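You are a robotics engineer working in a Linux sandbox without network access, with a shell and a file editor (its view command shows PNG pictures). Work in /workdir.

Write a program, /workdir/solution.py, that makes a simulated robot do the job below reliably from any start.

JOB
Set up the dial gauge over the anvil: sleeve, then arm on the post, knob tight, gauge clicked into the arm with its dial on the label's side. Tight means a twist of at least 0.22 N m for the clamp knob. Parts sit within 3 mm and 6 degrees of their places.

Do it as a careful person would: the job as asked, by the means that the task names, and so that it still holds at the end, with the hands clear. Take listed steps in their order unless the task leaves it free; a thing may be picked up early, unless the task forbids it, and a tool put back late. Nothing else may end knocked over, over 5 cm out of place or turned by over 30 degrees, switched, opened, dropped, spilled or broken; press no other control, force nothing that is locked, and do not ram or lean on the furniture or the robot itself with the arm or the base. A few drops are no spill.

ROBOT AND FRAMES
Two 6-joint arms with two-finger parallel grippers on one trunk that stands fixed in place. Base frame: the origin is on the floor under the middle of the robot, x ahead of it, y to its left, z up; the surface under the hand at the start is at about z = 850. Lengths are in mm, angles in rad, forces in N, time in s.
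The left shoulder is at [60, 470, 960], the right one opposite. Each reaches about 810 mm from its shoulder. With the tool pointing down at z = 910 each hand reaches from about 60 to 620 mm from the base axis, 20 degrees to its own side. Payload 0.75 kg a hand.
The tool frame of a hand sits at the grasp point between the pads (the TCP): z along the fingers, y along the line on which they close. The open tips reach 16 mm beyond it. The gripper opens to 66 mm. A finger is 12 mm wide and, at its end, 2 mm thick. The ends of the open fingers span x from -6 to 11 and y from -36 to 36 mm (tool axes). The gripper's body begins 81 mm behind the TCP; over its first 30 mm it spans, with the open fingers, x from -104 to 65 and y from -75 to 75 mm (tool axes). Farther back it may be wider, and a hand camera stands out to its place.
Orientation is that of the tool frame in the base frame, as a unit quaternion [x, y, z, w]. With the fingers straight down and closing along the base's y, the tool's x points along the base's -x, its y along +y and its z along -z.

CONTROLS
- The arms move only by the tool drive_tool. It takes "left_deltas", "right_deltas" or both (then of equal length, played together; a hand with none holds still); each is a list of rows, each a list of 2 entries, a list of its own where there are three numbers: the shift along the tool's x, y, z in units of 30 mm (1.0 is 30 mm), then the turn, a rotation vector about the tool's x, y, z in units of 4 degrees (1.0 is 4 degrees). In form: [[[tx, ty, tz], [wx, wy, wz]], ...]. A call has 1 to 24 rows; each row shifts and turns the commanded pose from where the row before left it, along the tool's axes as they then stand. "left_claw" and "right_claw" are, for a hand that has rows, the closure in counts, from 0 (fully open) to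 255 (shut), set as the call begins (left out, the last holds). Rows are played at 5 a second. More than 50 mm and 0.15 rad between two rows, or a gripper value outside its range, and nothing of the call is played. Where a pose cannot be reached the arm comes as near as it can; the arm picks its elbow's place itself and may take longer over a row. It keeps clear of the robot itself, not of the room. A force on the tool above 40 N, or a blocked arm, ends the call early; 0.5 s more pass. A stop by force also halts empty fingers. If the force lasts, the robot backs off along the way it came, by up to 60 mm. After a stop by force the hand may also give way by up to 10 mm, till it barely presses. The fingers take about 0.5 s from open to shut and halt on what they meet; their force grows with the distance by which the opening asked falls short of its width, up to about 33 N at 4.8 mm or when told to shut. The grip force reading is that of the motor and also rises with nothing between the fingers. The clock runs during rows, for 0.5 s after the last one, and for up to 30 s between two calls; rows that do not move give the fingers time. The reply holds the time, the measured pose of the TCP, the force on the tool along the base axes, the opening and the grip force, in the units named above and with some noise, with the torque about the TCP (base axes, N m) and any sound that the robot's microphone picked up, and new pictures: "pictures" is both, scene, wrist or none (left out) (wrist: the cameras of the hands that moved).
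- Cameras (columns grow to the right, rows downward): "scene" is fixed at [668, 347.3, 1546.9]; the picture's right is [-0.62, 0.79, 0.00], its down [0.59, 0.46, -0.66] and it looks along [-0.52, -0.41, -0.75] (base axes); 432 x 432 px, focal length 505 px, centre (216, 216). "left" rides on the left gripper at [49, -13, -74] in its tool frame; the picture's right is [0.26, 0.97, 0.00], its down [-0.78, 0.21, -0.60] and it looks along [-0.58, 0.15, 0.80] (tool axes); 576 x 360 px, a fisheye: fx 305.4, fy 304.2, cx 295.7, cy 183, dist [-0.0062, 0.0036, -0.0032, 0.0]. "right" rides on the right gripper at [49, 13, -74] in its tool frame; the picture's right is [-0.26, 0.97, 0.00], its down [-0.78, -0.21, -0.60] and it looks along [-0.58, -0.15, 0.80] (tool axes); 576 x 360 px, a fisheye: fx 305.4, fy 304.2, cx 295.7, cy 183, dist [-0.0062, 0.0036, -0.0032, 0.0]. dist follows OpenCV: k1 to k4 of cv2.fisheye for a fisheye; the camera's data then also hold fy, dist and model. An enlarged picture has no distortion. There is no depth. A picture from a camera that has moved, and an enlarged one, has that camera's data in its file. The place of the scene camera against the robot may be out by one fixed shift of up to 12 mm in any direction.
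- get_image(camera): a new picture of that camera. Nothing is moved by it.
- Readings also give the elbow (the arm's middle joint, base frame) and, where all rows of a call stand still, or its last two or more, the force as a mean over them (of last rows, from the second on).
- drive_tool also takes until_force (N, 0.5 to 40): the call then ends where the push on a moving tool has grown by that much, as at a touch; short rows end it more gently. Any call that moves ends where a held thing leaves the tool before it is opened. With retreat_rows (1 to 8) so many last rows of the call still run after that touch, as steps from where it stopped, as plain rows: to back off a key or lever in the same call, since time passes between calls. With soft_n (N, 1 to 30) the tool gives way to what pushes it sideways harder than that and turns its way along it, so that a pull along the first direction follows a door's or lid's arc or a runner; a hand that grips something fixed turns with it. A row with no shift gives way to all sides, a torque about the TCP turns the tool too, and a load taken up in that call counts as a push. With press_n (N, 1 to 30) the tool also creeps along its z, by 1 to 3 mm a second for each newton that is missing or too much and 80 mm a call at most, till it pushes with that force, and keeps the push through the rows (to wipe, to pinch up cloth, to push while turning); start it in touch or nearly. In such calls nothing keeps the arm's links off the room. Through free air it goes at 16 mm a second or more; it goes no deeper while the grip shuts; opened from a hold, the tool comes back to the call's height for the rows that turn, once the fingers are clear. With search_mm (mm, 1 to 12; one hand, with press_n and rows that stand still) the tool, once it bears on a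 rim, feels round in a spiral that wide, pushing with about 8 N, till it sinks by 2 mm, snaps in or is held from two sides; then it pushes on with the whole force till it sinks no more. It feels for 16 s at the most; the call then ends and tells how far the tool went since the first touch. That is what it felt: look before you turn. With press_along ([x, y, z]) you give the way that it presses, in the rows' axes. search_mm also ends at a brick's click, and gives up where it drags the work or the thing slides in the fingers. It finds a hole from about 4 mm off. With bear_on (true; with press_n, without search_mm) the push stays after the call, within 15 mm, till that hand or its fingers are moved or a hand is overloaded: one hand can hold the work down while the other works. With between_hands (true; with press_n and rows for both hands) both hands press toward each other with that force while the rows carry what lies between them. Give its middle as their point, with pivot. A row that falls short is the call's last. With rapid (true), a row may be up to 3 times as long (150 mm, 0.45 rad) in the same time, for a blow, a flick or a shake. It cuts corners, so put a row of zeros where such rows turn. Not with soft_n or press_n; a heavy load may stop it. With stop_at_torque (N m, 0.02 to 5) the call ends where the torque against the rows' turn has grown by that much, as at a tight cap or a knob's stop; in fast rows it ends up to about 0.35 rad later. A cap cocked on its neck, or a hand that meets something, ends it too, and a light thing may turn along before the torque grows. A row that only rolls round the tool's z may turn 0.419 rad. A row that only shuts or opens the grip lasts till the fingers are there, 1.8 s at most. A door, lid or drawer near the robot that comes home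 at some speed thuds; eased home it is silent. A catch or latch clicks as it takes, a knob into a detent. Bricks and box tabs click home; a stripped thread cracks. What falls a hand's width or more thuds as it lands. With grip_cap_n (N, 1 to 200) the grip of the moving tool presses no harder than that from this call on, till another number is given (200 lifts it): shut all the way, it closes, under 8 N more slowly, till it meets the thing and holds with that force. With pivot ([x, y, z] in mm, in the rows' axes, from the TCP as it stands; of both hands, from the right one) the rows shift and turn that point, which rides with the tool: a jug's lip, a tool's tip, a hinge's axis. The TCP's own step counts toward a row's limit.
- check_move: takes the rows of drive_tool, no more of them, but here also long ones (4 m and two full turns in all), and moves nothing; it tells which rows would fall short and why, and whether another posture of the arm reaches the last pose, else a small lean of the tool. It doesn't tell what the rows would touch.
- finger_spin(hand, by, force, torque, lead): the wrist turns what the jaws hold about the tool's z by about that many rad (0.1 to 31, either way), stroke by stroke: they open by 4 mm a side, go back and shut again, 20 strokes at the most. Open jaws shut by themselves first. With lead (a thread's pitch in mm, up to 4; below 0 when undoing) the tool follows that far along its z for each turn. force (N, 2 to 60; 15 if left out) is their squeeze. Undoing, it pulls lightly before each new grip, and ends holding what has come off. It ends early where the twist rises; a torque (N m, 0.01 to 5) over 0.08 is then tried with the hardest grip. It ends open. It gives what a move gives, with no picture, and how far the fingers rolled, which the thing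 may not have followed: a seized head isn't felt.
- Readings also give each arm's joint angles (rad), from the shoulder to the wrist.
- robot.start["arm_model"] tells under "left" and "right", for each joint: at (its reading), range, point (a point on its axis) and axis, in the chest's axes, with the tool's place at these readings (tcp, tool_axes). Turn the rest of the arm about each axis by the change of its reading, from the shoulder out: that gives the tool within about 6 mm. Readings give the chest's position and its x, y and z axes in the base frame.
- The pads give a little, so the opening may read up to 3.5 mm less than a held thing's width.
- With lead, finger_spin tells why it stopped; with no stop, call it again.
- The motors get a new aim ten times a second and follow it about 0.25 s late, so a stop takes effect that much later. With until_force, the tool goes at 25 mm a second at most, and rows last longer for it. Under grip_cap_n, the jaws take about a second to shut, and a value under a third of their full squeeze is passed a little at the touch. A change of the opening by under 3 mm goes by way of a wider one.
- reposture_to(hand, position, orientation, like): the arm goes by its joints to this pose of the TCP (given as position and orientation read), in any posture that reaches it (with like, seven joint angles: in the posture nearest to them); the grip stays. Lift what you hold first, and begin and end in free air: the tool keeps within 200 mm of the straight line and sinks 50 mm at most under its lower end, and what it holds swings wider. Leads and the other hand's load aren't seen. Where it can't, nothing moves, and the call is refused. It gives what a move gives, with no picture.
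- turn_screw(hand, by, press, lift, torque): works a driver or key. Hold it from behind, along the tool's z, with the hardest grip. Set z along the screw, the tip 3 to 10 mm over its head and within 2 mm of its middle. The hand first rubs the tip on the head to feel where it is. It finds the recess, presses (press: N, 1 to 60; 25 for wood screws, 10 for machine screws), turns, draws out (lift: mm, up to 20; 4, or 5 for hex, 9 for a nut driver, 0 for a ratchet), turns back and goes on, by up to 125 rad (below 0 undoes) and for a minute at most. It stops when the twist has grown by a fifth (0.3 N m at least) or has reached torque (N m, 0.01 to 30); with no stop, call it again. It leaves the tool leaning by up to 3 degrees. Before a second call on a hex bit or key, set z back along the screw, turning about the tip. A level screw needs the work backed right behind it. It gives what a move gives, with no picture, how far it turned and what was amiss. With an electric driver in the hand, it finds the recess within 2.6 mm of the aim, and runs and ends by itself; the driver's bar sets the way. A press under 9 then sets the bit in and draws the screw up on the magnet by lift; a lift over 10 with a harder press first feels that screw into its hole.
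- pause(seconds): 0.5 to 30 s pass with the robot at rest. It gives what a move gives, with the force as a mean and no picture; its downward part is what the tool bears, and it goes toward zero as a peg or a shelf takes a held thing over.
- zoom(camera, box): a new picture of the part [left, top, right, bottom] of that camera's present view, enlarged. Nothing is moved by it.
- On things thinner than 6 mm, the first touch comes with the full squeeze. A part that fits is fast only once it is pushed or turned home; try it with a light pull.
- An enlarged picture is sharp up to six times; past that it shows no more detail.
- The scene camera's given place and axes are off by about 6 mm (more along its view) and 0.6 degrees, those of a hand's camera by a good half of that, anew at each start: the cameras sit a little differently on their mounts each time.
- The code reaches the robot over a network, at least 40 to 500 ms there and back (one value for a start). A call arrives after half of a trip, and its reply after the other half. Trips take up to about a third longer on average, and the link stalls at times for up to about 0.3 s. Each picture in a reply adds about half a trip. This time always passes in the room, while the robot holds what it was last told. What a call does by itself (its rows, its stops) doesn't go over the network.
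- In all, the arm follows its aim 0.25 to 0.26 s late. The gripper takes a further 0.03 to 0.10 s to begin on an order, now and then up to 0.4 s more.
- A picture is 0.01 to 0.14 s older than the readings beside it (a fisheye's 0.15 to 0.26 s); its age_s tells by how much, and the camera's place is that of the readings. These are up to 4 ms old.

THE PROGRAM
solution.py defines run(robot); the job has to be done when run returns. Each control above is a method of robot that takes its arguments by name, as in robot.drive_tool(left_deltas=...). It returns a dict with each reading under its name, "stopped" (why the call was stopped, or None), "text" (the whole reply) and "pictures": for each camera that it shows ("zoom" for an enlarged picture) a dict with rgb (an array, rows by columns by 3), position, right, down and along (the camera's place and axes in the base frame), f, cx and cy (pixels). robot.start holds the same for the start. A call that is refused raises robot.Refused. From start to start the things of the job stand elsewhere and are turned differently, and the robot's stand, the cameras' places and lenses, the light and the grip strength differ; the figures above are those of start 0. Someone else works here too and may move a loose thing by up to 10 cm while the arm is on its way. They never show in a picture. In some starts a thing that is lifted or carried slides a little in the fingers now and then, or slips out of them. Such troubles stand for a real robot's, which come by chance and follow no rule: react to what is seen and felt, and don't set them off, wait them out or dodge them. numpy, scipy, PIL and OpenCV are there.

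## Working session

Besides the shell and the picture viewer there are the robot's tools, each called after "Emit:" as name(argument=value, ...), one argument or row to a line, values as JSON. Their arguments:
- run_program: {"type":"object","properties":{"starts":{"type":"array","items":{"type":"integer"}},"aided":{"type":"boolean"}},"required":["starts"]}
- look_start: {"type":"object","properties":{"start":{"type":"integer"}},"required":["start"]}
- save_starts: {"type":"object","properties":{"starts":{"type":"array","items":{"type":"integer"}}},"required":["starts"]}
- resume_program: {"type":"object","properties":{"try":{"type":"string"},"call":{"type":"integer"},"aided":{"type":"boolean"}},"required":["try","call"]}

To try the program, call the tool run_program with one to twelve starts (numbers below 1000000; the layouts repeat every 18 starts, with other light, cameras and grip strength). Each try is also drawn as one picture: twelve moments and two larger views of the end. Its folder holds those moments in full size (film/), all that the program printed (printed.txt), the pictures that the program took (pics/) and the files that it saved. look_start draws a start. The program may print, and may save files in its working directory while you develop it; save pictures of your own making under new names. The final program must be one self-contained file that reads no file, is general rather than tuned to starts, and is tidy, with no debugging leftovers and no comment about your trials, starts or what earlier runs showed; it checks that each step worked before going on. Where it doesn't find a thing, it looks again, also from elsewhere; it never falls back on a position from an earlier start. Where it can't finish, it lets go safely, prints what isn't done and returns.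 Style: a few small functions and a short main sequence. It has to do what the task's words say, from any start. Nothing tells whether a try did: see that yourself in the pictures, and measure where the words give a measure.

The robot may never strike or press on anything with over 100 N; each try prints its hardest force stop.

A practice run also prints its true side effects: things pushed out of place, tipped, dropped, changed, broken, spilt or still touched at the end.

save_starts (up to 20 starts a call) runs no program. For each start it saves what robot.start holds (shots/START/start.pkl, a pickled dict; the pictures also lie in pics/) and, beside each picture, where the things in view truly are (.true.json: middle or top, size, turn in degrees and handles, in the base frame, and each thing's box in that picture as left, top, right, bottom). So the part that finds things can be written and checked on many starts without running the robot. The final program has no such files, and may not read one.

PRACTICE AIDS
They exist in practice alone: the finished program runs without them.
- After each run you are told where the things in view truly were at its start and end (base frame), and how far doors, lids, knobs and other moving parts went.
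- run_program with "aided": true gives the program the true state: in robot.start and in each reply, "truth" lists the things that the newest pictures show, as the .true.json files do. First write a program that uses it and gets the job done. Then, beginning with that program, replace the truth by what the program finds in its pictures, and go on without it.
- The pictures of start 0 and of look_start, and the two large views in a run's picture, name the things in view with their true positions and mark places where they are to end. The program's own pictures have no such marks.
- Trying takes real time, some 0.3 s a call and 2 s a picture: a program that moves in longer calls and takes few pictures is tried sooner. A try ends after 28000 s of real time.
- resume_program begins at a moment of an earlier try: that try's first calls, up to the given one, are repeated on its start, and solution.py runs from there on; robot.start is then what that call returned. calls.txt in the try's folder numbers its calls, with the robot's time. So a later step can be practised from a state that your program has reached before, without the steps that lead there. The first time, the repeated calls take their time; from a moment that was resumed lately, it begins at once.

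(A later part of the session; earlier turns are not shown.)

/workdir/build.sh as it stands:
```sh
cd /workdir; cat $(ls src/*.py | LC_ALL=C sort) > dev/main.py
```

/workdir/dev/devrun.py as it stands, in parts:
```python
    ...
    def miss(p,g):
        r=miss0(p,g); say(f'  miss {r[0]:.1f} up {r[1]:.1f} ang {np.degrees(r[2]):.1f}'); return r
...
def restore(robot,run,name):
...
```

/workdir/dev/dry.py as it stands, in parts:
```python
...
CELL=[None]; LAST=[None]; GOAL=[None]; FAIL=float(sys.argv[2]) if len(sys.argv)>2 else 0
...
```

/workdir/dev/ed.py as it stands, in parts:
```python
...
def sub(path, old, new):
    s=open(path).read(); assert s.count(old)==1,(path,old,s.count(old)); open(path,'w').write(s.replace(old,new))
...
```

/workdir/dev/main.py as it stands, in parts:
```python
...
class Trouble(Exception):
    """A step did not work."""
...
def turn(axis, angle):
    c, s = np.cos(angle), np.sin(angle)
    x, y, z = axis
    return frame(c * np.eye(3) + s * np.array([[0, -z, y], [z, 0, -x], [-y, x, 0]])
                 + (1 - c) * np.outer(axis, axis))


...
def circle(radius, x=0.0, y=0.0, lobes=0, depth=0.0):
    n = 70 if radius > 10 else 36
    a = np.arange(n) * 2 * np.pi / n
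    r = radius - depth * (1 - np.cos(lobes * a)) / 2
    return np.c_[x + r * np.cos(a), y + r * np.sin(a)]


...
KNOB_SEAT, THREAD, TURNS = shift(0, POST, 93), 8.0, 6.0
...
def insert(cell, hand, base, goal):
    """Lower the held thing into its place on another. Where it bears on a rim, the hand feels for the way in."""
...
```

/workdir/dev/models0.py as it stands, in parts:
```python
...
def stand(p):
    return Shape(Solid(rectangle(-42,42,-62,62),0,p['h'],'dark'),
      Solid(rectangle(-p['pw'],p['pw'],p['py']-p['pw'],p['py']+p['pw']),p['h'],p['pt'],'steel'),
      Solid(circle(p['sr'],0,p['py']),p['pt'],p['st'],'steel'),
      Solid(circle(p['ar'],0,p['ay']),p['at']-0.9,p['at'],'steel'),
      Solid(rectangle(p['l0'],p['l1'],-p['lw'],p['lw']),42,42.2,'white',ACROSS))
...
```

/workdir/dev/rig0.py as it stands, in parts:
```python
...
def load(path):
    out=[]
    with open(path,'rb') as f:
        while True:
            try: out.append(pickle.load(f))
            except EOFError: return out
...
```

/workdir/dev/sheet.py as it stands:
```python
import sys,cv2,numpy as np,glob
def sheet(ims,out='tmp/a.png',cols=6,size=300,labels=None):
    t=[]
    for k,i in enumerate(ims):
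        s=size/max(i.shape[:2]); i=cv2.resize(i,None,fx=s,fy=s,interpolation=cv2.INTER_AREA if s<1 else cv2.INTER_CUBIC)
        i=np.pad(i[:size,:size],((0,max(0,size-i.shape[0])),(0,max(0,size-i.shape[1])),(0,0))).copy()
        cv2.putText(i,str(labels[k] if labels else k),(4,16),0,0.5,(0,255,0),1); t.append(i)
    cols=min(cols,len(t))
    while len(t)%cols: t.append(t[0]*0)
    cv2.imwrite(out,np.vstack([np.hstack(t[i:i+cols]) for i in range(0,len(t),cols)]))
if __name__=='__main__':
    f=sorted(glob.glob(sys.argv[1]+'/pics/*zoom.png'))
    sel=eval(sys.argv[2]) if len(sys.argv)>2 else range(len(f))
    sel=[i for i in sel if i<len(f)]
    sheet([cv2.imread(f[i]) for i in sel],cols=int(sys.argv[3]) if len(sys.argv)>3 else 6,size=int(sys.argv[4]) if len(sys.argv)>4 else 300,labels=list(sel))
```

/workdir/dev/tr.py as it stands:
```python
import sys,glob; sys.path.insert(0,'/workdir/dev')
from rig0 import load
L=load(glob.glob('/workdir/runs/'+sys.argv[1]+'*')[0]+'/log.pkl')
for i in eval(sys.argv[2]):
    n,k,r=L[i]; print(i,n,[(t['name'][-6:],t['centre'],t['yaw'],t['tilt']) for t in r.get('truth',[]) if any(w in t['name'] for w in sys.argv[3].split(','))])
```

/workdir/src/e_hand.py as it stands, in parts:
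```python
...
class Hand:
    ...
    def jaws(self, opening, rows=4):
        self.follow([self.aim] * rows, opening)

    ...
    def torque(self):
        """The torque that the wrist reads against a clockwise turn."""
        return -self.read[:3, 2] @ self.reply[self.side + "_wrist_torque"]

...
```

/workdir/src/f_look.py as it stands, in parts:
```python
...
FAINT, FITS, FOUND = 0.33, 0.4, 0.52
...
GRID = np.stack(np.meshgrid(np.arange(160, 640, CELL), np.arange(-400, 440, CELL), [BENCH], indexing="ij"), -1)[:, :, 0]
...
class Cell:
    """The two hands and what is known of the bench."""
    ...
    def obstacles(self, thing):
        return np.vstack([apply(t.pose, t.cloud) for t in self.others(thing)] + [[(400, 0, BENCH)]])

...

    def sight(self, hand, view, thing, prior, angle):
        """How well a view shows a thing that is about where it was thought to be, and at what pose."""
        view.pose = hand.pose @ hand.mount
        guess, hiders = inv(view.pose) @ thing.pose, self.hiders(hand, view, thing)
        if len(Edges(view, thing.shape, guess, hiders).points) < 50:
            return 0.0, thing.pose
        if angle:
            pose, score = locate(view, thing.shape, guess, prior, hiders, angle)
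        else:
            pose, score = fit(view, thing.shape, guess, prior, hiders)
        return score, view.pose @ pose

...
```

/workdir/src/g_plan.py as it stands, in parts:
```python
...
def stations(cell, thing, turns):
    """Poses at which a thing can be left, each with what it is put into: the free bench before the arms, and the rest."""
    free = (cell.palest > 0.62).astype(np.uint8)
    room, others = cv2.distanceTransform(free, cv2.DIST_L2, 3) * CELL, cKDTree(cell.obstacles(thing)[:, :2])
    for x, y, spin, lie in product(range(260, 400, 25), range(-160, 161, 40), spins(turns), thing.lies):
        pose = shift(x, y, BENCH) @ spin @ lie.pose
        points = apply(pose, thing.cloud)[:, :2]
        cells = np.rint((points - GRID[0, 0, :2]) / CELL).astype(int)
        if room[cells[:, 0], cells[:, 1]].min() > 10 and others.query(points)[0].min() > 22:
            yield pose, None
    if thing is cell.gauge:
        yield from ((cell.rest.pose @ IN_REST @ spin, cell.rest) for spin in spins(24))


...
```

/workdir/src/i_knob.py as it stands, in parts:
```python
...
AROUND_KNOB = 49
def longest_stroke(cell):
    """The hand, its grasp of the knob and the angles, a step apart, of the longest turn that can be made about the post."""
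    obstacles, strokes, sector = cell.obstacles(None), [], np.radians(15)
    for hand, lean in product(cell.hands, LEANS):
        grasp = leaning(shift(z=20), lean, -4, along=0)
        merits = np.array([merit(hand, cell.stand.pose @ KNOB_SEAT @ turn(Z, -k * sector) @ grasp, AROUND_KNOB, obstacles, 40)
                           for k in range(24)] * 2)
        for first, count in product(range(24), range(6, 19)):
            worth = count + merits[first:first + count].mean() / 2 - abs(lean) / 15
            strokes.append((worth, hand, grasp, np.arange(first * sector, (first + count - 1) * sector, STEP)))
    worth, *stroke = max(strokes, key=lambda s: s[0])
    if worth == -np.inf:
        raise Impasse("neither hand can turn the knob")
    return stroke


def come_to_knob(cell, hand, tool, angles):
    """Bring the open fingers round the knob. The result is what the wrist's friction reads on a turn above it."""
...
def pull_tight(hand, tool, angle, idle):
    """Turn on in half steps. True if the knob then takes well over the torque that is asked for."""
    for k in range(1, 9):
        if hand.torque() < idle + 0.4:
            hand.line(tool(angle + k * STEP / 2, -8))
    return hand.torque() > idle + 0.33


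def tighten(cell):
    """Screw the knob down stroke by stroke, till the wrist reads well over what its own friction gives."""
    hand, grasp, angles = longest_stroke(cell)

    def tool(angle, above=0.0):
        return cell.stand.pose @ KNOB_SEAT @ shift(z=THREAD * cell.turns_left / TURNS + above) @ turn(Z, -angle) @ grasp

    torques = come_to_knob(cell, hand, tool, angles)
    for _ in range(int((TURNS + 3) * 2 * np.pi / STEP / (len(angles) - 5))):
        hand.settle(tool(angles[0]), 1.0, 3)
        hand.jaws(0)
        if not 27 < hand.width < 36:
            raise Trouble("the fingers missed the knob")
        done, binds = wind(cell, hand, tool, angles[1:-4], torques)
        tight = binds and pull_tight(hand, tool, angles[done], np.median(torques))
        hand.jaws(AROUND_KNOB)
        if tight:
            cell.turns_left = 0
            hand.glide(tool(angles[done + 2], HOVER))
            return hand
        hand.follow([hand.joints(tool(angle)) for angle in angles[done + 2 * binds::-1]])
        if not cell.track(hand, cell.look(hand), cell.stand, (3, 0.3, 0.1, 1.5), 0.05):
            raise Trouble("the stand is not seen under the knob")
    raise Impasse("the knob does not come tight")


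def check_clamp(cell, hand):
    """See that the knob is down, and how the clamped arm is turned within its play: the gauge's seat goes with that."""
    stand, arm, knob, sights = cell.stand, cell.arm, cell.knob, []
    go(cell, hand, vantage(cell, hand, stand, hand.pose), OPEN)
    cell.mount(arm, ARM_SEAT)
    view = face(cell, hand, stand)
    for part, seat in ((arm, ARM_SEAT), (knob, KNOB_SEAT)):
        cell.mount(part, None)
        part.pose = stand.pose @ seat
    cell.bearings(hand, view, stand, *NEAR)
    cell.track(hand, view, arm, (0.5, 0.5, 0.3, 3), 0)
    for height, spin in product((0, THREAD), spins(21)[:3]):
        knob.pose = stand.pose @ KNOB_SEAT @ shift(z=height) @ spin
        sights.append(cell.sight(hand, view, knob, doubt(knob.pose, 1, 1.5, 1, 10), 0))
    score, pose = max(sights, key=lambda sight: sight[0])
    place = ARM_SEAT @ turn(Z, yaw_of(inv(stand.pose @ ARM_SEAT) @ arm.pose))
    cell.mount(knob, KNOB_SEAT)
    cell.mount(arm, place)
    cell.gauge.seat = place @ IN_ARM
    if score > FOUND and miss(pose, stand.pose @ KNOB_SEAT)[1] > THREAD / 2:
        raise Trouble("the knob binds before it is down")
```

View /workdir/tmp/a.png

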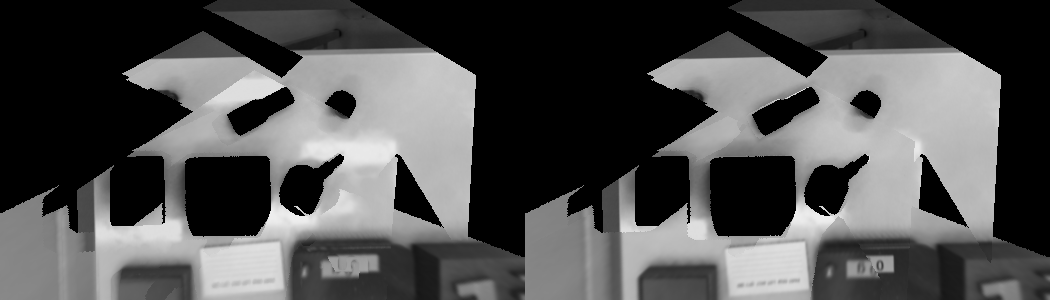

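```bash
cd /workdir; cat dev/devrun.py dev/dry.py dev/v.sh dev/ed.py; ls runs | tail -20; df -h . | tail -1
```

```text
"""dev hooks: logging, overlays, checkpoints"""
import os,time,pickle,numpy as np,cv2,traceback
import main as M
from main import *
from rig0 import Log
import models0
np.set_printoptions(precision=1,suppress=True,linewidth=200,floatmode='fixed')
OUT=None; ROBOT=None; VERBOSE=[True]; TRUTH={}; CELL_=[None]
key={'gauge stand':'stand','gauge rest':'rest','height sleeve':'sleeve','gauge arm':'arm','clamp knob':'knob','dial gauge':'gauge'}
def say(*a):
    print(f'[{ROBOT.n}]',*a,file=OUT,flush=True)
def six(t): return step_of(t)*[1,1,1,57.3,57.3,57.3]
def extra(R):
    return ' | '.join(l for l in R['text'].split('\n') if not l.startswith(('left','right','t:','chest','truth','stopped')))[:300]
def overlay(view,shape,p,others,ok):
    e=Edges(view,shape,p,others,most=3000)
    if not hasattr(view,'ov'): view.ov=view.rgb[...,::-1].copy()
    if len(e.points):
        for q,sg in zip(e.placed(p)[1],e.signed): cv2.circle(view.ov,tuple((q*16).astype(int)),12,((0,255,0) if sg else (255,0,255)) if ok else (0,0,255),-1,cv2.LINE_AA,4)
    cv2.imwrite(f'ov/{view.n:03d}.jpg',view.ov); return len(e.points)
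def truth_of(name):
    t=TRUTH.get(name); return '' if t is None else f"true {t['centre']} yaw {t['yaw']} tilt {t['tilt']}"
def hook(robot,limit=2400):
    global OUT,ROBOT
    import signal
    def bark(*a): raise TimeoutError('dev watchdog')
    signal.signal(signal.SIGALRM,bark); signal.alarm(limit)
    OUT=open('out.txt','w'); ROBOT=Log(robot); os.makedirs('ov',exist_ok=True)
    last={}; fit0=M.fit; loc=M.locate
    def fit(view,shape,guess,spread,others=(),*a,**k):
        p,s=fit0(view,shape,guess,spread,others,*a,**k); last['r']=(p,s,others); return p,s
    def locate(view,shape,guess,spread,others,*a,**k):
        p,s=loc(view,shape,guess,spread,others,*a,**k); last['r']=(p,s,others); return p,s
    M.fit=fit; M.locate=locate
    sight=Cell.sight
    def sight2(self,hand,view,thing,*a):
        last.clear(); before=thing.pose; r=sight(self,hand,view,thing,*a)
        if last:
            p,s,others=last['r']; n=overlay(view,thing.shape,p,others,r[0]>FITS)
            w=view.pose@p; c=hand.pose[:3,3]; d=np.r_[apply(w@inv(before),c)-c,six(w@inv(before))[3:]]
            say('  see',hand.side[0],thing.name,f'{s:.2f}',n,d,'' if r[0]>FITS else 'REJECTED')
        else: say('  see',hand.side[0],thing.name,'out of view')
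        return r
    Cell.sight=sight2
    pic=Hand.picture
    def pic2(self):
        v=pic(self); v.n=ROBOT.n; cv2.imwrite(f'ov/{v.n:03d}.jpg',v.rgb[...,::-1]); return v
    Hand.picture=pic2
    drive=Hand.drive
    def drive2(self,rows,opening=None,**o):
        try: return drive(self,rows,opening,**o)
        finally:
            R=self.reply; s=self.side; r=R['stopped']; o.pop('press_along',0)
            for t in R.get('truth') or []:
                if t['name'] in key: TRUTH[key[t['name']]]=t
            say('   drive',s[0],len(rows),o or '',self.pose[:3,3],'err',self.read[:3,3]-forward(s,self.aim)[:3,3],'F',np.array(R[s+'_contact_force']),f'tq {self.torque():.2f} w',self.width,r or '',extra(R))
    Hand.drive=drive2
    scan0=M.scan; search0=M.search; sc={}
    def search(*a):
        r=search0(*a); sc['s']=r[0]; return r
    M.search=search
    def scan(cell,hand,view,thing):
        t0=time.time(); p=scan0(cell,hand,view,thing)
        say('  scan',hand.side[0],thing.name,f"{sc['s']:.2f}",'-' if p is None else f'{p[:3,3]} {six(p)[3:]}','hint',thing.hint,f'{time.time()-t0:.0f}s')
        if p is not None: overlay(view,thing.shape,inv(view.pose)@p,cell.hiders(hand,view,thing),True)
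        return p
    M.scan=scan
    def traced(name):
        f=getattr(M,name)
        def g(*a,**k):
            say(name.upper(),*[getattr(x,'name',getattr(x,'side','')) for x in a if isinstance(x,(Thing,Hand))])
            if name in('fit_part','tighten','check_clamp'): save(a[0],name+(getattr(a[1],'name','') if len(a)>1 else ''))
            try: r=f(*a,**k)
            except Trouble as t: say('TROUBLE',name,t); raise
            if name=='next_move':
                m=r; say(' ',m.thing.name,m.hand.side,f'{m.merit:.0f} open {m.grasp.opening} at',m.thing.pose[:3,3],'tool z',(m.thing.pose@inv(m.grip))[:3,2],'->',m.base.name if m.base else None,(gl:=m.base.pose@m.place if m.base else m.place)[:3,3],(gl@inv(m.grip))[:3,2],f'cpu {time.process_time():.0f}')
            if name=='longest_stroke': say(' ',r[0].side,'lean',np.degrees(np.arccos(-r[1][2,2])).round(),np.degrees(r[2][[0,-1]]))
            return r
        setattr(M,name,g)
    for n in 'find find_stand next_move pick put_down insert line_up release inspect set_aside fit_part tighten longest_stroke pull_tight check_clamp back_off'.split(): traced(n)
    seated0=M.seated
    def seated(cell,part):
        r=seated0(cell,part); o=six(inv(cell.stand.pose@part.seat)@part.pose)
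        if np.linalg.norm(o[:3])<40: say('  seated',r,o,truth_of(part.name))
        return r
    M.seated=seated
    miss0=M.miss
    def miss(p,g):
        r=miss0(p,g); say(f'  miss {r[0]:.1f} up {r[1]:.1f} ang {np.degrees(r[2]):.1f}'); return r
    M.miss=miss
    return ROBOT
def all_truth(start):
    import json,glob
    d={}
    for f in glob.glob(f'/workdir/shots/{start%18}/pics/*.true.json'):
        j=json.load(open(f)); j=j if isinstance(j,list) else j.get('things',j.get('truth'))
        for t in j: d[t['name']]=t
    return list(d.values())
def save(cell,name):
    d={'n':ROBOT.n,'things':{t.name:{k:v for k,v in vars(t).items() if k in('pose','hint','seat')} for t in cell.things},'turns_left':cell.turns_left,'mounted':{t.name:p for t,p in cell.mounted.items()},'chart':(cell.palest,cell.latest),
       'hands':[{k:(v.name if k=='held' and v else v) for k,v in vars(h).items() if k not in('robot','reply')} for h in cell.hands]}
    if not os.path.exists(f'ck_{name}.pkl'): pickle.dump(d,open(f'ck_{name}.pkl','wb')); say('checkpoint',name)
def restore(robot,run,name):
    import glob
    folder=glob.glob(f'/workdir/runs/{run}*')[0]; d=pickle.load(open(f'{folder}/ck_{name}.pkl','rb'))
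    class R: start=pickle.load(open(f'/workdir/shots/0/start.pkl','rb'))
    cell=Cell(R); by={t.name:t for t in cell.things}
    if ROBOT: ROBOT.n=d['n']
    cell.palest,cell.latest=d['chart']; cell.turns_left=d['turns_left']
    for n,v in d['things'].items(): vars(by[n]).update(v)
    for n,p in d['mounted'].items(): cell.mount(by[n],p)
    for h,v in zip(cell.hands,d['hands']): vars(h).update(v); h.held=by.get(v['held']); h.robot=robot
    return cell
"""dry run: ideal kinematic robot, sight stubbed. python3 dev/dry.py 'starts' [failrate]"""
import sys,os,time,pickle,random,io,contextlib,traceback; sys.path.insert(0,'/workdir/dev')
import main as M
from main import *
import plan1,plan3,devrun
class Fake:
    class Refused(Exception): pass
    def __init__(s,n):
        s.start=pickle.load(open(f'/workdir/shots/{n}/start.pkl','rb')); s.n=0; s.t=0; s.w={'left':66.,'right':66.}; s.turned=0
        s.P={k:frame(Rotation.from_quat(s.start[k+'_orientation']).as_matrix(),s.start[k+'_position']) for k in s.w}
    def drive_tool(s,**k):
        s.n+=1; side='left' if 'left_deltas' in k else 'right'; rows=k[side+'_deltas']; h=next(x for x in CELL[0].hands if x.side==side); c=CELL[0]
        assert 1<=len(rows)<=24; s.t+=len(rows)*.2+.7; stopped=None; heard=None; before=s.P[side]
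        if side+'_claw' in k:
            o=66*(1-k[side+'_claw']/255); s.w[side]=o if o>1 else (LAST[0].grasp.width-1 if c.knob not in c.mounted or LAST[0].thing is c.gauge else 32)
        for t,w in rows:
            t=np.array(t)*30; w=np.radians(w)*4
            if np.linalg.norm(t)>50 or np.linalg.norm(w)>.15: print('BIG ROW',np.linalg.norm(t),np.linalg.norm(w),[f.name for f in traceback.extract_stack()[-7:-2]],file=sys.stderr)
            if 'until_force' in k: stopped='touch'; break
            s.P[side]=rigid(s.P[side]@motion(np.r_[t,w]))
        if 'press_n' in k and h.held:
            dz=h.held.pose[2,3]-GOAL[0][2,3]; s.P[side]=shift(z=-dz)@s.P[side]
            if h.held is c.gauge and k['press_n']>10: heard='snap'
        if c.knob in c.mounted and s.w[side]<40 and not h.held: s.turned-=np.degrees(step_of(s.P[side]@inv(before))[5])
        tq=.1+np.clip((s.turned-6.05*360)*.04,0,.6)*(s.w[side]<40)
        r={side+'_position':s.P[side][:3,3],side+'_orientation':Rotation.from_matrix(s.P[side][:3,:3]).as_quat(),side+'_width':s.w[side],side+'_wrist_torque':-tq*s.P[side][:3,2],'stopped':stopped}
        if heard: r['heard']=heard
        return r
CELL=[None]; LAST=[None]; GOAL=[None]; FAIL=float(sys.argv[2]) if len(sys.argv)>2 else 0
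def one(n):
    random.seed(n+(int(sys.argv[3]) if len(sys.argv)>3 else 0)); R=Fake(n); true=plan1.make(n); plan3.chart(true,n)
    if n==14: true.gauge.pose=true.gauge.pose@shift(z=-43)@turn(Y,np.pi)
    last={t.name:t.pose for t in true.things}
    init=Cell.__init__; saved={k:getattr(M,k) for k in('pick','deliver','scan')}; lose=Thing.lose
    def init2(s,robot): init(s,robot); CELL[0]=s; s.palest,s.latest=true.palest,true.latest
    def pick(cell,m): LAST[0]=m; return saved['pick'](cell,m)
    def deliver(cell,hand,base,place): GOAL[0]=base.pose@place if base else place; return saved['deliver'](cell,hand,base,place)
    def lose2(t):
        if t.pose is not None: last[t.name]=t.pose
        lose(t)
    class V:
        def __init__(s,h): s.pose=h.pose@h.mount
    Cell.__init__=init2; M.pick=pick; M.deliver=deliver; Thing.lose=lose2; M.scan=lambda cell,hand,view,thing: last[thing.name]
    Hand.picture=lambda h:V(h); Hand.calibrate=lambda h,v:None; Cell.chart=lambda *a:None
    def sight(c,hand,view,thing,*a):
        assert thing.pose is not None,thing.name
        return (0. if random.random()<FAIL else .9),thing.pose
    Cell.sight=sight
    out=io.StringIO(); t0=time.time()
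    try:
        with contextlib.redirect_stdout(out): M.run(R)
    except Exception: out.write(traceback.format_exc())
    finally:
        Cell.__init__=init; Thing.lose=lose
        for k,v in saved.items(): setattr(M,k,v)
    return f'{n}: {R.n} calls {R.t:.0f}s cpu {time.time()-t0:.0f} turned {R.turned/360:.2f} '+out.getvalue().replace('Done: ','').replace('\n',' ' if 'Traceback' not in out.getvalue() else '\n')
if __name__=='__main__':
    import multiprocessing as mp
    with mp.Pool(2) as p:
        for r in p.imap(one,eval(sys.argv[1])): print(r,flush=True)
# compact log view: sh dev/v.sh RUN from to
grep -v "drive . [0-9]*  \[.*[0-9]  $" runs/$1/out.txt | awk -F'[][]' -v a=$2 -v b=$3 '$2>=a && $2<=b' | sed 's/  */ /g; s/stopped in row/ST/' | cut -c1-${4:-170}
import os; os.chdir('/workdir')
def sub(path, old, new):
    s=open(path).read(); assert s.count(old)==1,(path,old,s.count(old)); open(path,'w').write(s.replace(old,new))
def between(path, a, b, new):
    s=open(path).read(); i=s.index(a); j=s.index(b,i) if b else len(s); open(path,'w').write(s[:i]+new+s[j:])
023_start7
024_start7
025_start7
026_start7
027_start7
028_start7
029_start0
029_start15
029_start17
029_start9
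030_start0
030_start1
030_start10
030_start12
030_start14
030_start16
030_start2
030_start4
030_start5
030_start6
/dev/vda        252G  4.2G   77G   6% /
```

```bash
cd /workdir; export OMP_NUM_THREADS=1 OPENBLAS_NUM_THREADS=1
python3 - <<'E'
import sys; sys.path.insert(0,'dev')
from ed import *
sub('src/e_hand.py','''        """The torque that the wrist reads against a clockwise turn."""
        return -self.read[:3, 2] @ self.reply[self.side + "_wrist_torque"]''','''        """The torque that the wrist reads against a clockwise turn about the upright."""
        return self.reply[self.side + "_wrist_torque"][2]''')
sub('dev/dry.py',"-tq*s.P[side][:3,2]","tq*Z")
sub('src/i_knob.py','abs(lean) / 15','abs(lean) / 6')
sub('src/i_knob.py','''    torques = come_to_knob(cell, hand, tool, angles)
''','''    torques, tight = come_to_knob(cell, hand, tool, angles), False
''')
sub('src/i_knob.py','''        tight = binds and pull_tight(hand, tool, angles[done], np.median(torques))
        hand.jaws(AROUND_KNOB)
        if tight:
''','''        was_tight, tight = tight, binds and pull_tight(hand, tool, angles[done], np.median(torques))
        hand.jaws(AROUND_KNOB)
        if tight and (was_tight or cell.turns_left < 0.4):
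''')
sub('src/i_knob.py','''    if score > FOUND and miss(pose, stand.pose @ KNOB_SEAT)[1] > THREAD / 2:
        raise Trouble("the knob binds before it is down")''','''    height = miss(pose, stand.pose @ KNOB_SEAT)[1]
    if score > FOUND and height > THREAD / 2:
        cell.turns_left = TURNS * min(height / THREAD, 1)
        raise Trouble("the knob binds before it is down")''')
sub('src/g_plan.py','''    free = (cell.palest > 0.62).astype(np.uint8)
    room, others = cv2.distanceTransform(free, cv2.DIST_L2, 3) * CELL, cKDTree(cell.obstacles(thing)[:, :2])
''','''    room, others = cell.room(), cKDTree(cell.obstacles(thing)[:, :2])
''')
sub('src/f_look.py','''    def sight(self, hand''','''    def room(self):
        """For each place, how far the bare bench reaches round it. Small patches that a thing has hidden count as bare."""
        bare = (self.palest > 0.55).astype(np.uint8)
        enclosed = cv2.morphologyEx(bare, cv2.MORPH_CLOSE, cv2.getStructuringElement(cv2.MORPH_ELLIPSE, (45, 45)))
        return cv2.distanceTransform(np.where(np.isnan(self.palest), enclosed, bare), cv2.DIST_L2, 3) * CELL

    def sight(self, hand''')
E
sh build.sh; cat dev/knobstat.py | head -30
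cat > tmp/r1.py <<'E'
import sys; sys.path.insert(0,'/workdir/dev')
import devrun,glob,os; from main import *
ims=[]
for r in sorted(glob.glob('/workdir/runs/030_*'))+sorted(glob.glob('/workdir/runs/029_*')):
    if not os.path.exists(r+'/ck_fit_partarm.pkl'): continue
    c=devrun.restore(None,os.path.basename(r)+'/','fit_partarm') if 0 else None
    import pickle; d=pickle.load(open(r+'/ck_fit_partarm.pkl','rb'))
    class R: start=pickle.load(open(f'/workdir/shots/0/start.pkl','rb'))
    c=Cell(R); by={t.name:t for t in c.things}; c.palest,c.latest=d['chart']
    for n,v in d['things'].items(): vars(by[n]).update(v)
    st=list(stations(c,c.arm,12)); room=c.room(); print(r[-10:],len(st),len([s for s in stations(c,c.gauge,12) if s[1] is None]),len(list(stations(c,c.knob,1))))
    im=np.dstack([np.nan_to_num(c.palest)*200]*3).clip(0,255).astype(np.uint8); im[room>0,0]=0
    for p,_ in st: cv2.circle(im,tuple(np.rint((p[:2,3]-GRID[0,0,:2])/CELL).astype(int)[::-1].tolist()),2,(0,0,255),-1)
    cv2.putText(im,r[-7:],(5,15),0,.5,(255,255,255)); ims.append(cv2.resize(im,None,fx=.7,fy=.7))
while len(ims)%3: ims.append(ims[0]*0)
cv2.imwrite('/workdir/tmp/a.png',np.vstack([np.hstack(ims[i:i+3]) for i in range(0,len(ims),3)]))
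E
python3 tmp/r1.py
```

```text
import sys,glob,re; sys.path.insert(0,'/workdir/dev')
import numpy as np
from rig0 import load,read_pose
for folder in sorted(sum((glob.glob('/workdir/runs/'+a+'*') for a in sys.argv[1:]),[])):
    L=load(folder+'/log.pkl'); t=open(folder+'/out.txt').read()
    m=re.search(r'\[(\d+)\] TIGHTEN',t)
    if not m: continue
    a=int(m[1]); m=re.search(r'\[(\d+)\] (CHECK_CLAMP|FIT_PART gauge)',t); b=int(m[1]) if m else len(L)+int(re.search(r'\[(\d+)\]',t)[1])-1
    off=int(re.search(r'\[(\d+)\]',t)[1]) if 'FIND_STAND' not in t[:200] else 0
    side,lean=re.search(r'(left|right) lean (\S+)',t).groups()
    def tr(r,n): return next((x for x in r.get('truth',[]) if x['name']==n),None)
    tot=0; prev=None; st=[]; tq=[]; pw=66
    for n,k,r in L[max(a-off,1):b-off+1]:
        if side+'_width' not in r: continue
        P=read_pose(r,side); s=tr(r,'gauge stand'); w=r[side+'_width']
        if prev is not None and w<40:
            d=P[:3,:3]@prev[:3,:3].T; tot+=-np.degrees(np.arctan2(d[1,0]-d[0,1],d[0,0]+d[1,1])); tq.append((round(tot),round(float(-P[:3,2]@r[side+'_wrist_torque']),2)))
        if s and (not st or (w>40 and pw<40)): st.append((int(s['centre'][0]),int(s['centre'][1]),int(s['yaw'])))
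        prev=P; pw=w
    print(folder[14:],side,lean,'turns %.2f'%(tot/360),'sim %.0f s'%(L[b-off-1][2].get('t',0)-L[max(a-off,1)][2].get('t',0)),'tq',[x[1] for x in tq[-7:]],'idle sd %.3f max %.2f'%(np.std([x[1] for x in tq[:-8]]),max(x[1] for x in tq[:-8])))
    print('   ',' '.join('%d,%d,%d'%tuple(np.subtract(s,st[0])) for s in st[1:]))
030_start1 93 124 15
30_start10 62 40 10
30_start12 61 84 17
30_start14 84 142 21
30_start16 190 232 26
030_start2 188 270 18
030_start4 130 346 18
030_start5 109 82 14
030_start6 105 178 17
029_start0 130 200 22
29_start15 93 176 15
29_start17 135 113 21
029_start9 18 14 14
```

View /workdir/tmp/a.png

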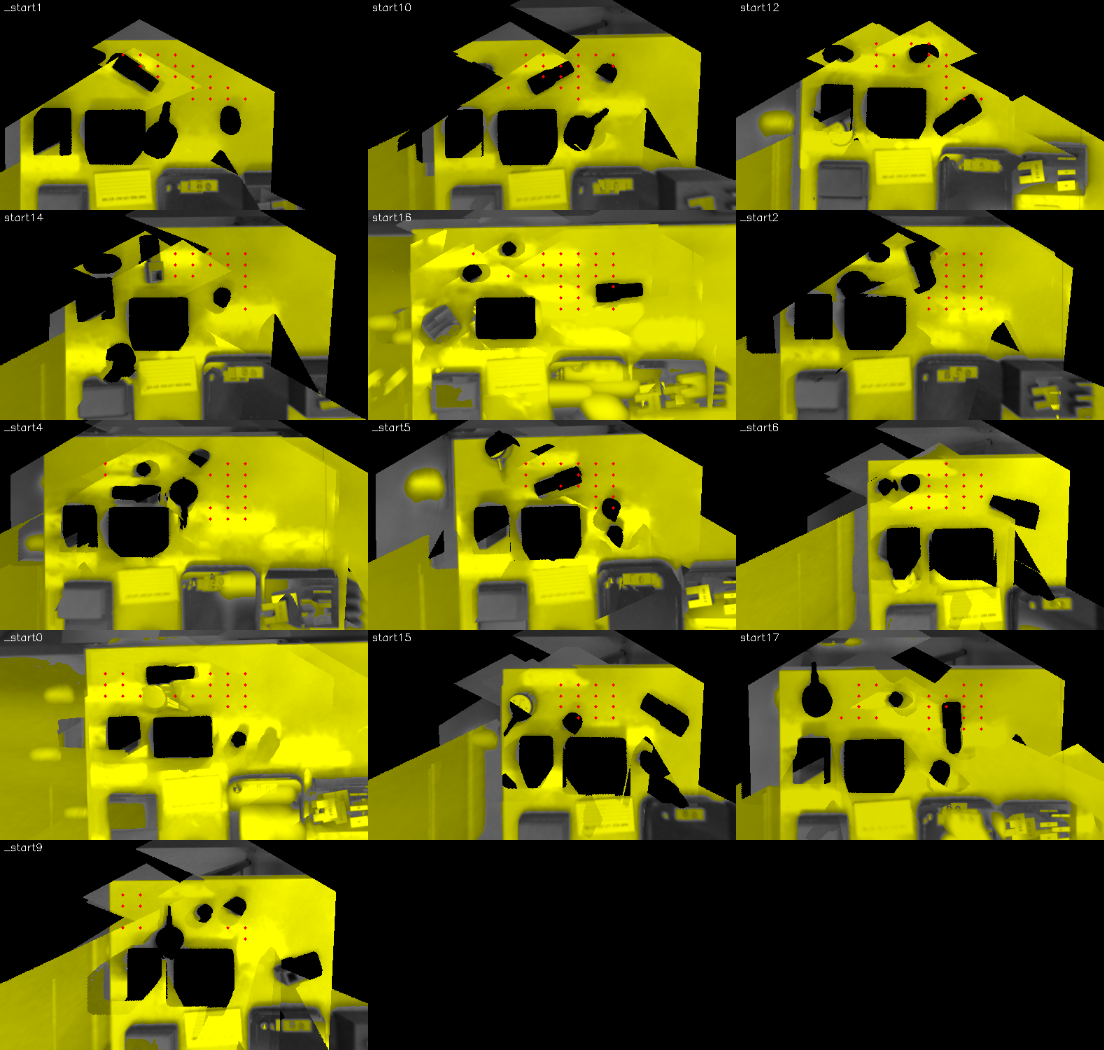

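```bash
cd /workdir; export OMP_NUM_THREADS=1 OPENBLAS_NUM_THREADS=1
sed -i 's/self.palest > 0.55/self.palest > 0.62/' src/f_look.py; sh build.sh; python3 tmp/r1.py | tr '\n' ';'; echo; cat dev/ovs.py; sed -n 1,60p dev/rig0.py | grep -n "def \|class "; ls runs/030_start0/ov | tr '\n' ' '; ls runs/029_start0/ov | tr '\n' ' '; grep "scan . gauge" runs/030_start0/out.txt | cut -c1-100 | head -40; grep "scan . gauge" runs/030_start14/out.txt | cut -c1-120
```

```text
030_start1 82 124 15;30_start10 22 38 10;30_start12 58 58 15;30_start14 81 142 17;30_start16 177 224 25;030_start2 185 270 18;030_start4 130 334 17;030_start5 35 38 9;030_start6 93 158 16;029_start0 119 192 21;29_start15 90 158 15;29_start17 78 105 19;029_start9 16 10 13;
import sys,glob,cv2; sys.path.insert(0,'/workdir/dev')
from sheet import sheet
f=sorted(glob.glob(glob.glob('/workdir/runs/'+sys.argv[1]+'*')[0]+'/ov/*.jpg')); n=[int(x.split('/')[-1][:-4]) for x in f]
sel=eval(sys.argv[2]) if len(sys.argv)>2 else n
k=[i for i,x in enumerate(n) if x in sel]
sheet([cv2.imread(f[i]) for i in k],out='/workdir/tmp/a.png',cols=int(sys.argv[3]) if len(sys.argv)>3 else 4,size=int(sys.argv[4]) if len(sys.argv)>4 else 450,labels=[n[i] for i in k])
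3:class Log:
5:    def __init__(s,robot):
7:    def note(s,k,v): pickle.dump((k,v,None),s.f); s.f.flush()
8:    def __getattr__(s,n):
9:        def call(**k):
13:def load(path):
19:def read_pose(r,side):
21:class Hand:
22:    def __init__(s,robot,side):
25:    def pose(s): return read_pose(s.r,s.side)
26:    def play(s,poses,claw=None,**k):
36:    def swing(s,goal,claw=None,hold=2):
46:    def line(s,goal,step=15,claw=None,hold=1,**k):
49:def down(p,yaw=0,tilt=0):
52:def fisheye_px(side,pose,pts):
58:def zoom_at(h,c,rad):
005.jpg 010.jpg 015.jpg 018.jpg 023.jpg 028.jpg 033.jpg 038.jpg 043.jpg 048.jpg 053.jpg 058.jpg 063.jpg 066.jpg 071.jpg 074.jpg 079.jpg 082.jpg 087.jpg 090.jpg 095.jpg 098.jpg 103.jpg 108.jpg 005.jpg 010.jpg 015.jpg 018.jpg 023.jpg 028.jpg 033.jpg 038.jpg 043.jpg 048.jpg 053.jpg 058.jpg 063.jpg 066.jpg 071.jpg 074.jpg 077.jpg 082.jpg 087.jpg 091.jpg 094.jpg 099.jpg 102.jpg 106.jpg 111.jpg 114.jpg 117.jpg 121.jpg 123.jpg 125.jpg 127.jpg 130.jpg 134.jpg 137.jpg 140.jpg 147.jpg 150.jpg 158.jpg 161.jpg 168.jpg 172.jpg 175.jpg 179.jpg 182.jpg 186.jpg 189.jpg 194.jpg 199.jpg 202.jpg 205.jpg 212.jpg 214.jpg 216.jpg 220.jpg 223.jpg 230.jpg 233.jpg 255.jpg 276.jpg 298.jpg 320.jpg 342.jpg 366.jpg 389.jpg 410.jpg 431.jpg 454.jpg 464.jpg 469.jpg 474.jpg 479.jpg 484.jpg 488.jpg 495.jpg 499.jpg 503.jpg 507.jpg 513.jpg 517.jpg 524.jpg 527.jpg 530.jpg 533.jpg 536.jpg 541.jpg 549.jpg 554.jpg 560.jpg 564.jpg [10]   scan l gauge 0.47 - hint [641.1 -66.9] 10s
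[10]   scan r gauge 0.16 - hint [641.1 -66.9] 19s
[15]   scan l gauge 0.00 - hint [641.1 -66.9] 9s
[18]   scan l gauge 0.14 - hint [641.1 -66.9] 9s
[23]   scan r gauge 0.27 - hint [641.1 -66.9] 8s
[28]   scan l gauge 0.00 - hint [641.1 -66.9] 7s
[33]   scan r gauge 0.05 - hint [641.1 -66.9] 4s
[38]   scan l gauge 0.00 - hint [ 606.1 -105.2] 6s
[43]   scan r gauge 0.00 - hint [ 606.1 -105.2] 3s
[48]   scan l gauge 0.19 - hint [311.1 -38.6] 6s
[53]   scan r gauge 0.17 - hint [311.1 -38.6] 6s
[58]   scan l gauge 0.01 - hint [311.1 -38.6] 5s
[63]   scan r gauge 0.19 - hint [311.1 -38.6] 7s
[66]   scan r gauge 0.15 - hint [311.1 -38.6] 6s
[71]   scan l gauge 0.16 - hint [308.7 -40.8] 8s
[74]   scan l gauge 0.11 - hint [308.7 -40.8] 6s
[79]   scan r gauge 0.20 - hint [ 625.0 -110.5] 5s
[82]   scan r gauge 0.20 - hint [548.3 399.6] 7s
[87]   scan l gauge 0.00 - hint [548.3 399.6] 3s
[90]   scan l gauge 0.11 - hint [ 557.0 -111.1] 7s
[95]   scan r gauge 0.26 - hint [ 557.0 -111.1] 5s
[98]   scan r gauge 0.11 - hint [ 557.0 -111.1] 4s
[103]   scan l gauge 0.11 - hint [ 551.3 -108.6] 7s
[108]   scan r gauge 0.05 - hint [ 551.3 -108.6] 4s
[13]   scan l gauge 0.60 - hint [ 619.4 -163.7] 4s
[13]   scan r gauge 0.12 [ 499.1 -124.9  862.5] [ 36.7 -82.3  32.7] hint [ 499.1 -124.9] 12s
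```

```bash
cd /workdir; python3 dev/ovs.py 030_start0 '[5,10,48,53,63,66,71,74]' 4 400; cat dev/det6.py; sed -n 1,20p dev/rig0.py; sed -n 1,40p dev/det4.py
```

```text
"""end-to-end scan on the cached views: right / wrong / missed"""
from det2 import *
D=pickle.load(open('tmp/views.pkl','rb'))
class R: start=pickle.load(open('/workdir/shots/0/start.pkl','rb'))
cell=Cell(R)
def test(k,n):
    d=D[k]; v=View(d['pic']); v.pose=d['raw'] if n=='stand' else d['pose']; t=getattr(cell,n); h=cell.hands[0]; h.mount=d['mount']
    before=True
    for o in cell.things:
        before&=o is not t
        o.pose=d['T'][o.name] if before else None
    true=v.pose@inv(d['pose'])@d['sc'][n][1]
    a,P=scan(cell,h,v,t,5 if n=='stand' else 1.5)
    ok=np.linalg.norm((P-true)[:3,3])<(25 if n=='stand' else 12) and (n not in('arm','stand','gauge') or np.linalg.norm(six(inv(P)@true)[3:])<20)
    return d['s'],d['i'],round(d['sc'][n][0],2),round(a,2),ok,int(np.linalg.norm((P-true)[:3,3])),int(np.linalg.norm(six(inv(P)@true)[3:]))
if __name__=='__main__':
    import multiprocessing as mp
    cv2.setNumThreads(1)
    for n in sys.argv[1:]:
        ks=list(range(len(D)))[::2 if n=='gauge' else 3]; t0=time.time()
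        with mp.Pool(2) as p: r=p.starmap(test,[(k,n) for k in ks])
        f=lambda L:[tuple(float(y) if isinstance(y,float) else y for y in x[:4]+x[5:]) for x in L]
        print(n,'visible',sum(x[2]>.55 for x in r),'found',sum(x[4] and x[3]>.52 for x in r),'missed',f([x for x in r if x[2]>.58 and not(x[4] and x[3]>.52)]),'FALSE',f([x for x in r if not x[4] and x[3]>.47]),f'{(time.time()-t0)/len(ks)*2:.1f}s')
import pickle, numpy as np
from kin import *
class Log:
    """dev wrapper: records all calls"""
    def __init__(s,robot):
        s.robot=robot; s.start=robot.start; s.Refused=robot.Refused; s.f=open('log.pkl','wb'); pickle.dump(('start',{},robot.start),s.f); s.n=0
    def note(s,k,v): pickle.dump((k,v,None),s.f); s.f.flush()
    def __getattr__(s,n):
        def call(**k):
            r=getattr(s.robot,n)(**k); s.n+=1
            pickle.dump((n,k,r),s.f); s.f.flush(); return r
        return call
def load(path):
    out=[]
    with open(path,'rb') as f:
        while True:
            try: out.append(pickle.load(f))
            except EOFError: return out
def read_pose(r,side):
    return frame(Rotation.from_quat(r[side+'_orientation']).as_matrix(),r[side+'_position'])
"""cache calibrated views with the from-truth scores"""
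from det2 import *
def prep(s):
    L=load(glob.glob(f'runs/02[12]_start{s}/log.pkl')[0])
    class R: start=L[0][2]
    cell=Cell(R); T=truth(s); out=[]
    if s%18==14: T['gauge']=T['gauge']@shift(z=-43)@turn(Y,np.pi)
    Z_=[(k['camera'],r) for n,k,r in L if n=='zoom']
    for t in cell.things: t.pose=T[t.name]
    for i in [0,1,3,5,6,10,11,13,15,16]:
        h=cell.hands[Z_[i][0]=='right']; pic=Z_[i][1]['pictures']['zoom']; v=View(pic); h.read=v.pose@inv(h.given_mount); h.width=66
        if h.mount is h.given_mount:
            g=inv(h.given_mount); p,sc=locate(v,Shape(*gripper(66)[:2]),g,doubt(h.pose,3,3,.3,.3),[(Shape(*gripper(66)[2:4]),g)],.1); h.mount=inv(p)
        raw=h.read@h.mount; v.pose=h.pose@h.mount; S=cell.stand
        p,a=locate(v,S.shape,inv(v.pose)@S.pose,doubt(S.pose,10,10,5,5,h.pose[:3,3]),cell.hiders(h,v,S),.15)
        if a<.55: continue
        h.learn(S.pose@inv(v.pose@p)@h.pose); v.pose=h.pose@h.mount
        sc={t.name:search(v,t.shape,[t.pose],cell.hiders(h,v,t),1.5 if s%18 or t.name!='gauge' else 5) for t in cell.things}
        out.append(dict(s=s,i=i,pic=pic,pose=v.pose,raw=raw,mount=h.mount,T=T,sc=sc))
    return out
if __name__=='__main__':
    import multiprocessing as mp
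    cv2.setNumThreads(1)
    with mp.Pool(2) as p: D=sum(p.map(prep,[18,19,20,21,22,23,24,25,26,27,30,32,34,35]),[])
    pickle.dump(D,open('tmp/views.pkl','wb'))
    for n in key.values(): print(n,np.histogram([d['sc'][n][0] for d in D],[0,.3,.45,.5,.55,.6,.7,1.1])[0])
```

View /workdir/tmp/a.png

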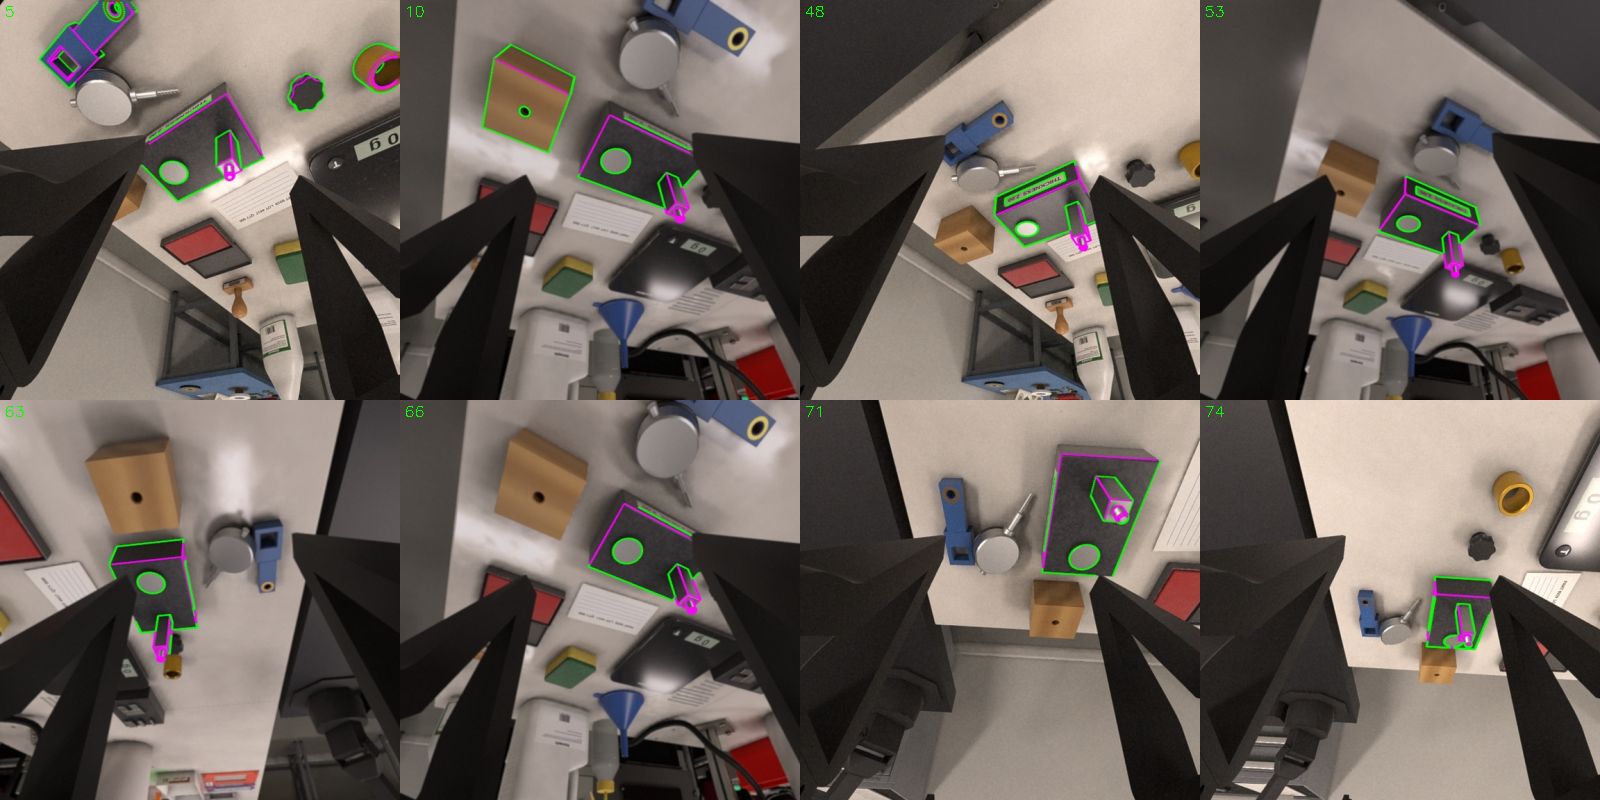

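```bash
cd /workdir; export OMP_NUM_THREADS=1 OPENBLAS_NUM_THREADS=1; sed -n 1,40p dev/det2.py; cat dev/replay.py | head -30; python3 dev/tr.py 030_start0 3 dial; python3 dev/tr.py 030_start14 3 dial; cat shots/0/pics/000_scene.true.json | python3 -c "
import json,sys
j=json.load(sys.stdin); j=j if isinstance(j,list) else j.get('things',j)
for t in j:
    if 'dial' in t['name']: print(t)"
```

```text
import sys,time,glob; sys.path.insert(0,'/workdir/dev')
from devrun import *
from rig0 import load
key={'gauge stand':'stand','gauge rest':'rest','height sleeve':'sleeve','gauge arm':'arm','clamp knob':'knob','dial gauge':'gauge'}
def truth(s):
    T={key[t['name']]:models0.true_pose(t) for t in all_truth(s) if t['name'] in key}; T['stand'][2,3]=850
    if s%18==14: T['gauge']=T['gauge']@shift(z=-43)@turn(Y,np.pi)@np.eye(4) if 0 else T['gauge']
    return T
def one(s,views):
    L=load(glob.glob(f'runs/02[12]_start{s}/log.pkl')[0])
    class R: start=L[0][2]
    cell=Cell(R); T=truth(s); t0=time.time(); out=[]
    Z_=[(k['camera'],r) for n,k,r in L if n=='zoom']
    for i in views:
        h=cell.hands[Z_[i][0]=='right']; v=View(Z_[i][1]['pictures']['zoom']); h.read=v.pose@inv(h.given_mount); h.width=66
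        if h.mount is h.given_mount:
            g=inv(h.given_mount); p,sc=locate(v,Shape(*gripper(66)[:2]),g,doubt(h.pose,3,3,.3,.3),[(Shape(*gripper(66)[2:4]),g)],.1); h.mount=inv(p); out.append(f'mount {sc:.2f} {six(inv(g)@p)[:3]}')
        v.pose=h.pose@h.mount; o=[]
        for t in cell.things: t.pose=None
        for t in cell.things:
            a,P=scan(cell,h,v,t,5 if t.name=='stand' else 1.5)
            d=np.linalg.norm((P-T[t.name])[:3,3]); ang=np.linalg.norm(six(inv(P)@T[t.name])[3:]) if t.name in('stand','arm','gauge') else 0
            ok=d<45 and ang<20
            o.append(f"{t.name[:2]} {a:.2f}"+(f" {d:2.0f}" if ok else f" X{ang:.0f}" if d<45 else ' X' if a>.42 else ' .').ljust(5))
            if t.name=='stand':
                t.pose=T['stand']
                if ok: h.learn(T['stand']@inv(P)@h.pose); v.pose=h.pose@h.mount
            elif a>.55: t.pose=P
        out.append(f'{s} {i:2d} '+'|'.join(o))
    return '\n'.join(out)+f'  {time.time()-t0:.0f}s'
if __name__=='__main__':
    import multiprocessing as mp
    cv2.setNumThreads(1)
    with mp.Pool(2) as p:
        for r in p.starmap(one,[(s,eval(sys.argv[2])) for s in eval(sys.argv[1])]): print(r)
"""replay a run's log through its code version to dump the fits: python3 dev/replay.py RUN"""
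import sys,glob,pickle,os; sys.path.insert(0,'/workdir/dev')
from rig0 import load
import main as M
folder=glob.glob('/workdir/runs/'+sys.argv[1]+'*')[0]; L=load(folder+'/log.pkl')
class End(Exception): pass
class R:
    start=L[0][2]; n=0; Refused=End
    def __getattr__(s,name):
        def call(**k):
            R.n+=1
            if R.n>=len(L) or L[R.n][0]!=name or R.n>int(sys.argv[2]): raise End
            return L[R.n][2]
        return call
D=[]; sight=M.Cell.sight
def sight2(self,hand,view,thing,*a):
    r=sight(self,hand,view,thing,*a)
    D.append(dict(n=R.n,thing=thing.name,pose=None if r is None else M.inv(view.pose)@r,mount=hand.mount,width=hand.width,cam=view.pose,tool=hand.pose,held=hand.held and hand.held.name,mounted={t.name:p for t,p in self.mounted.items()},poses={t.name:t.pose for t in self.things})); return r
M.Cell.sight=sight2
try: M.run(R())
except End: pass
pickle.dump(D,open(folder+'/fits.pkl','wb')); print(len(D),R.n)
{'name': 'dial gauge', 'centre': [317.0, -16.0, 865.0], 'size': [56.0, 21.0, 111.0], 'yaw': -33.0, 'tilt': 79, 'foot_top_z': [837.0, 893.0], 'box': [164, 228, 198, 286]}Traceback (most recent call last):
  File "/workdir/dev/tr.py", line 4, in <module>
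    for i in eval(sys.argv[2]):
             ~~~~^^^^^^^^^^^^^
TypeError: 'int' object is not iterable
Traceback (most recent call last):
  File "/workdir/dev/tr.py", line 4, in <module>
    for i in eval(sys.argv[2]):
             ~~~~^^^^^^^^^^^^^
TypeError: 'int' object is not iterable
```

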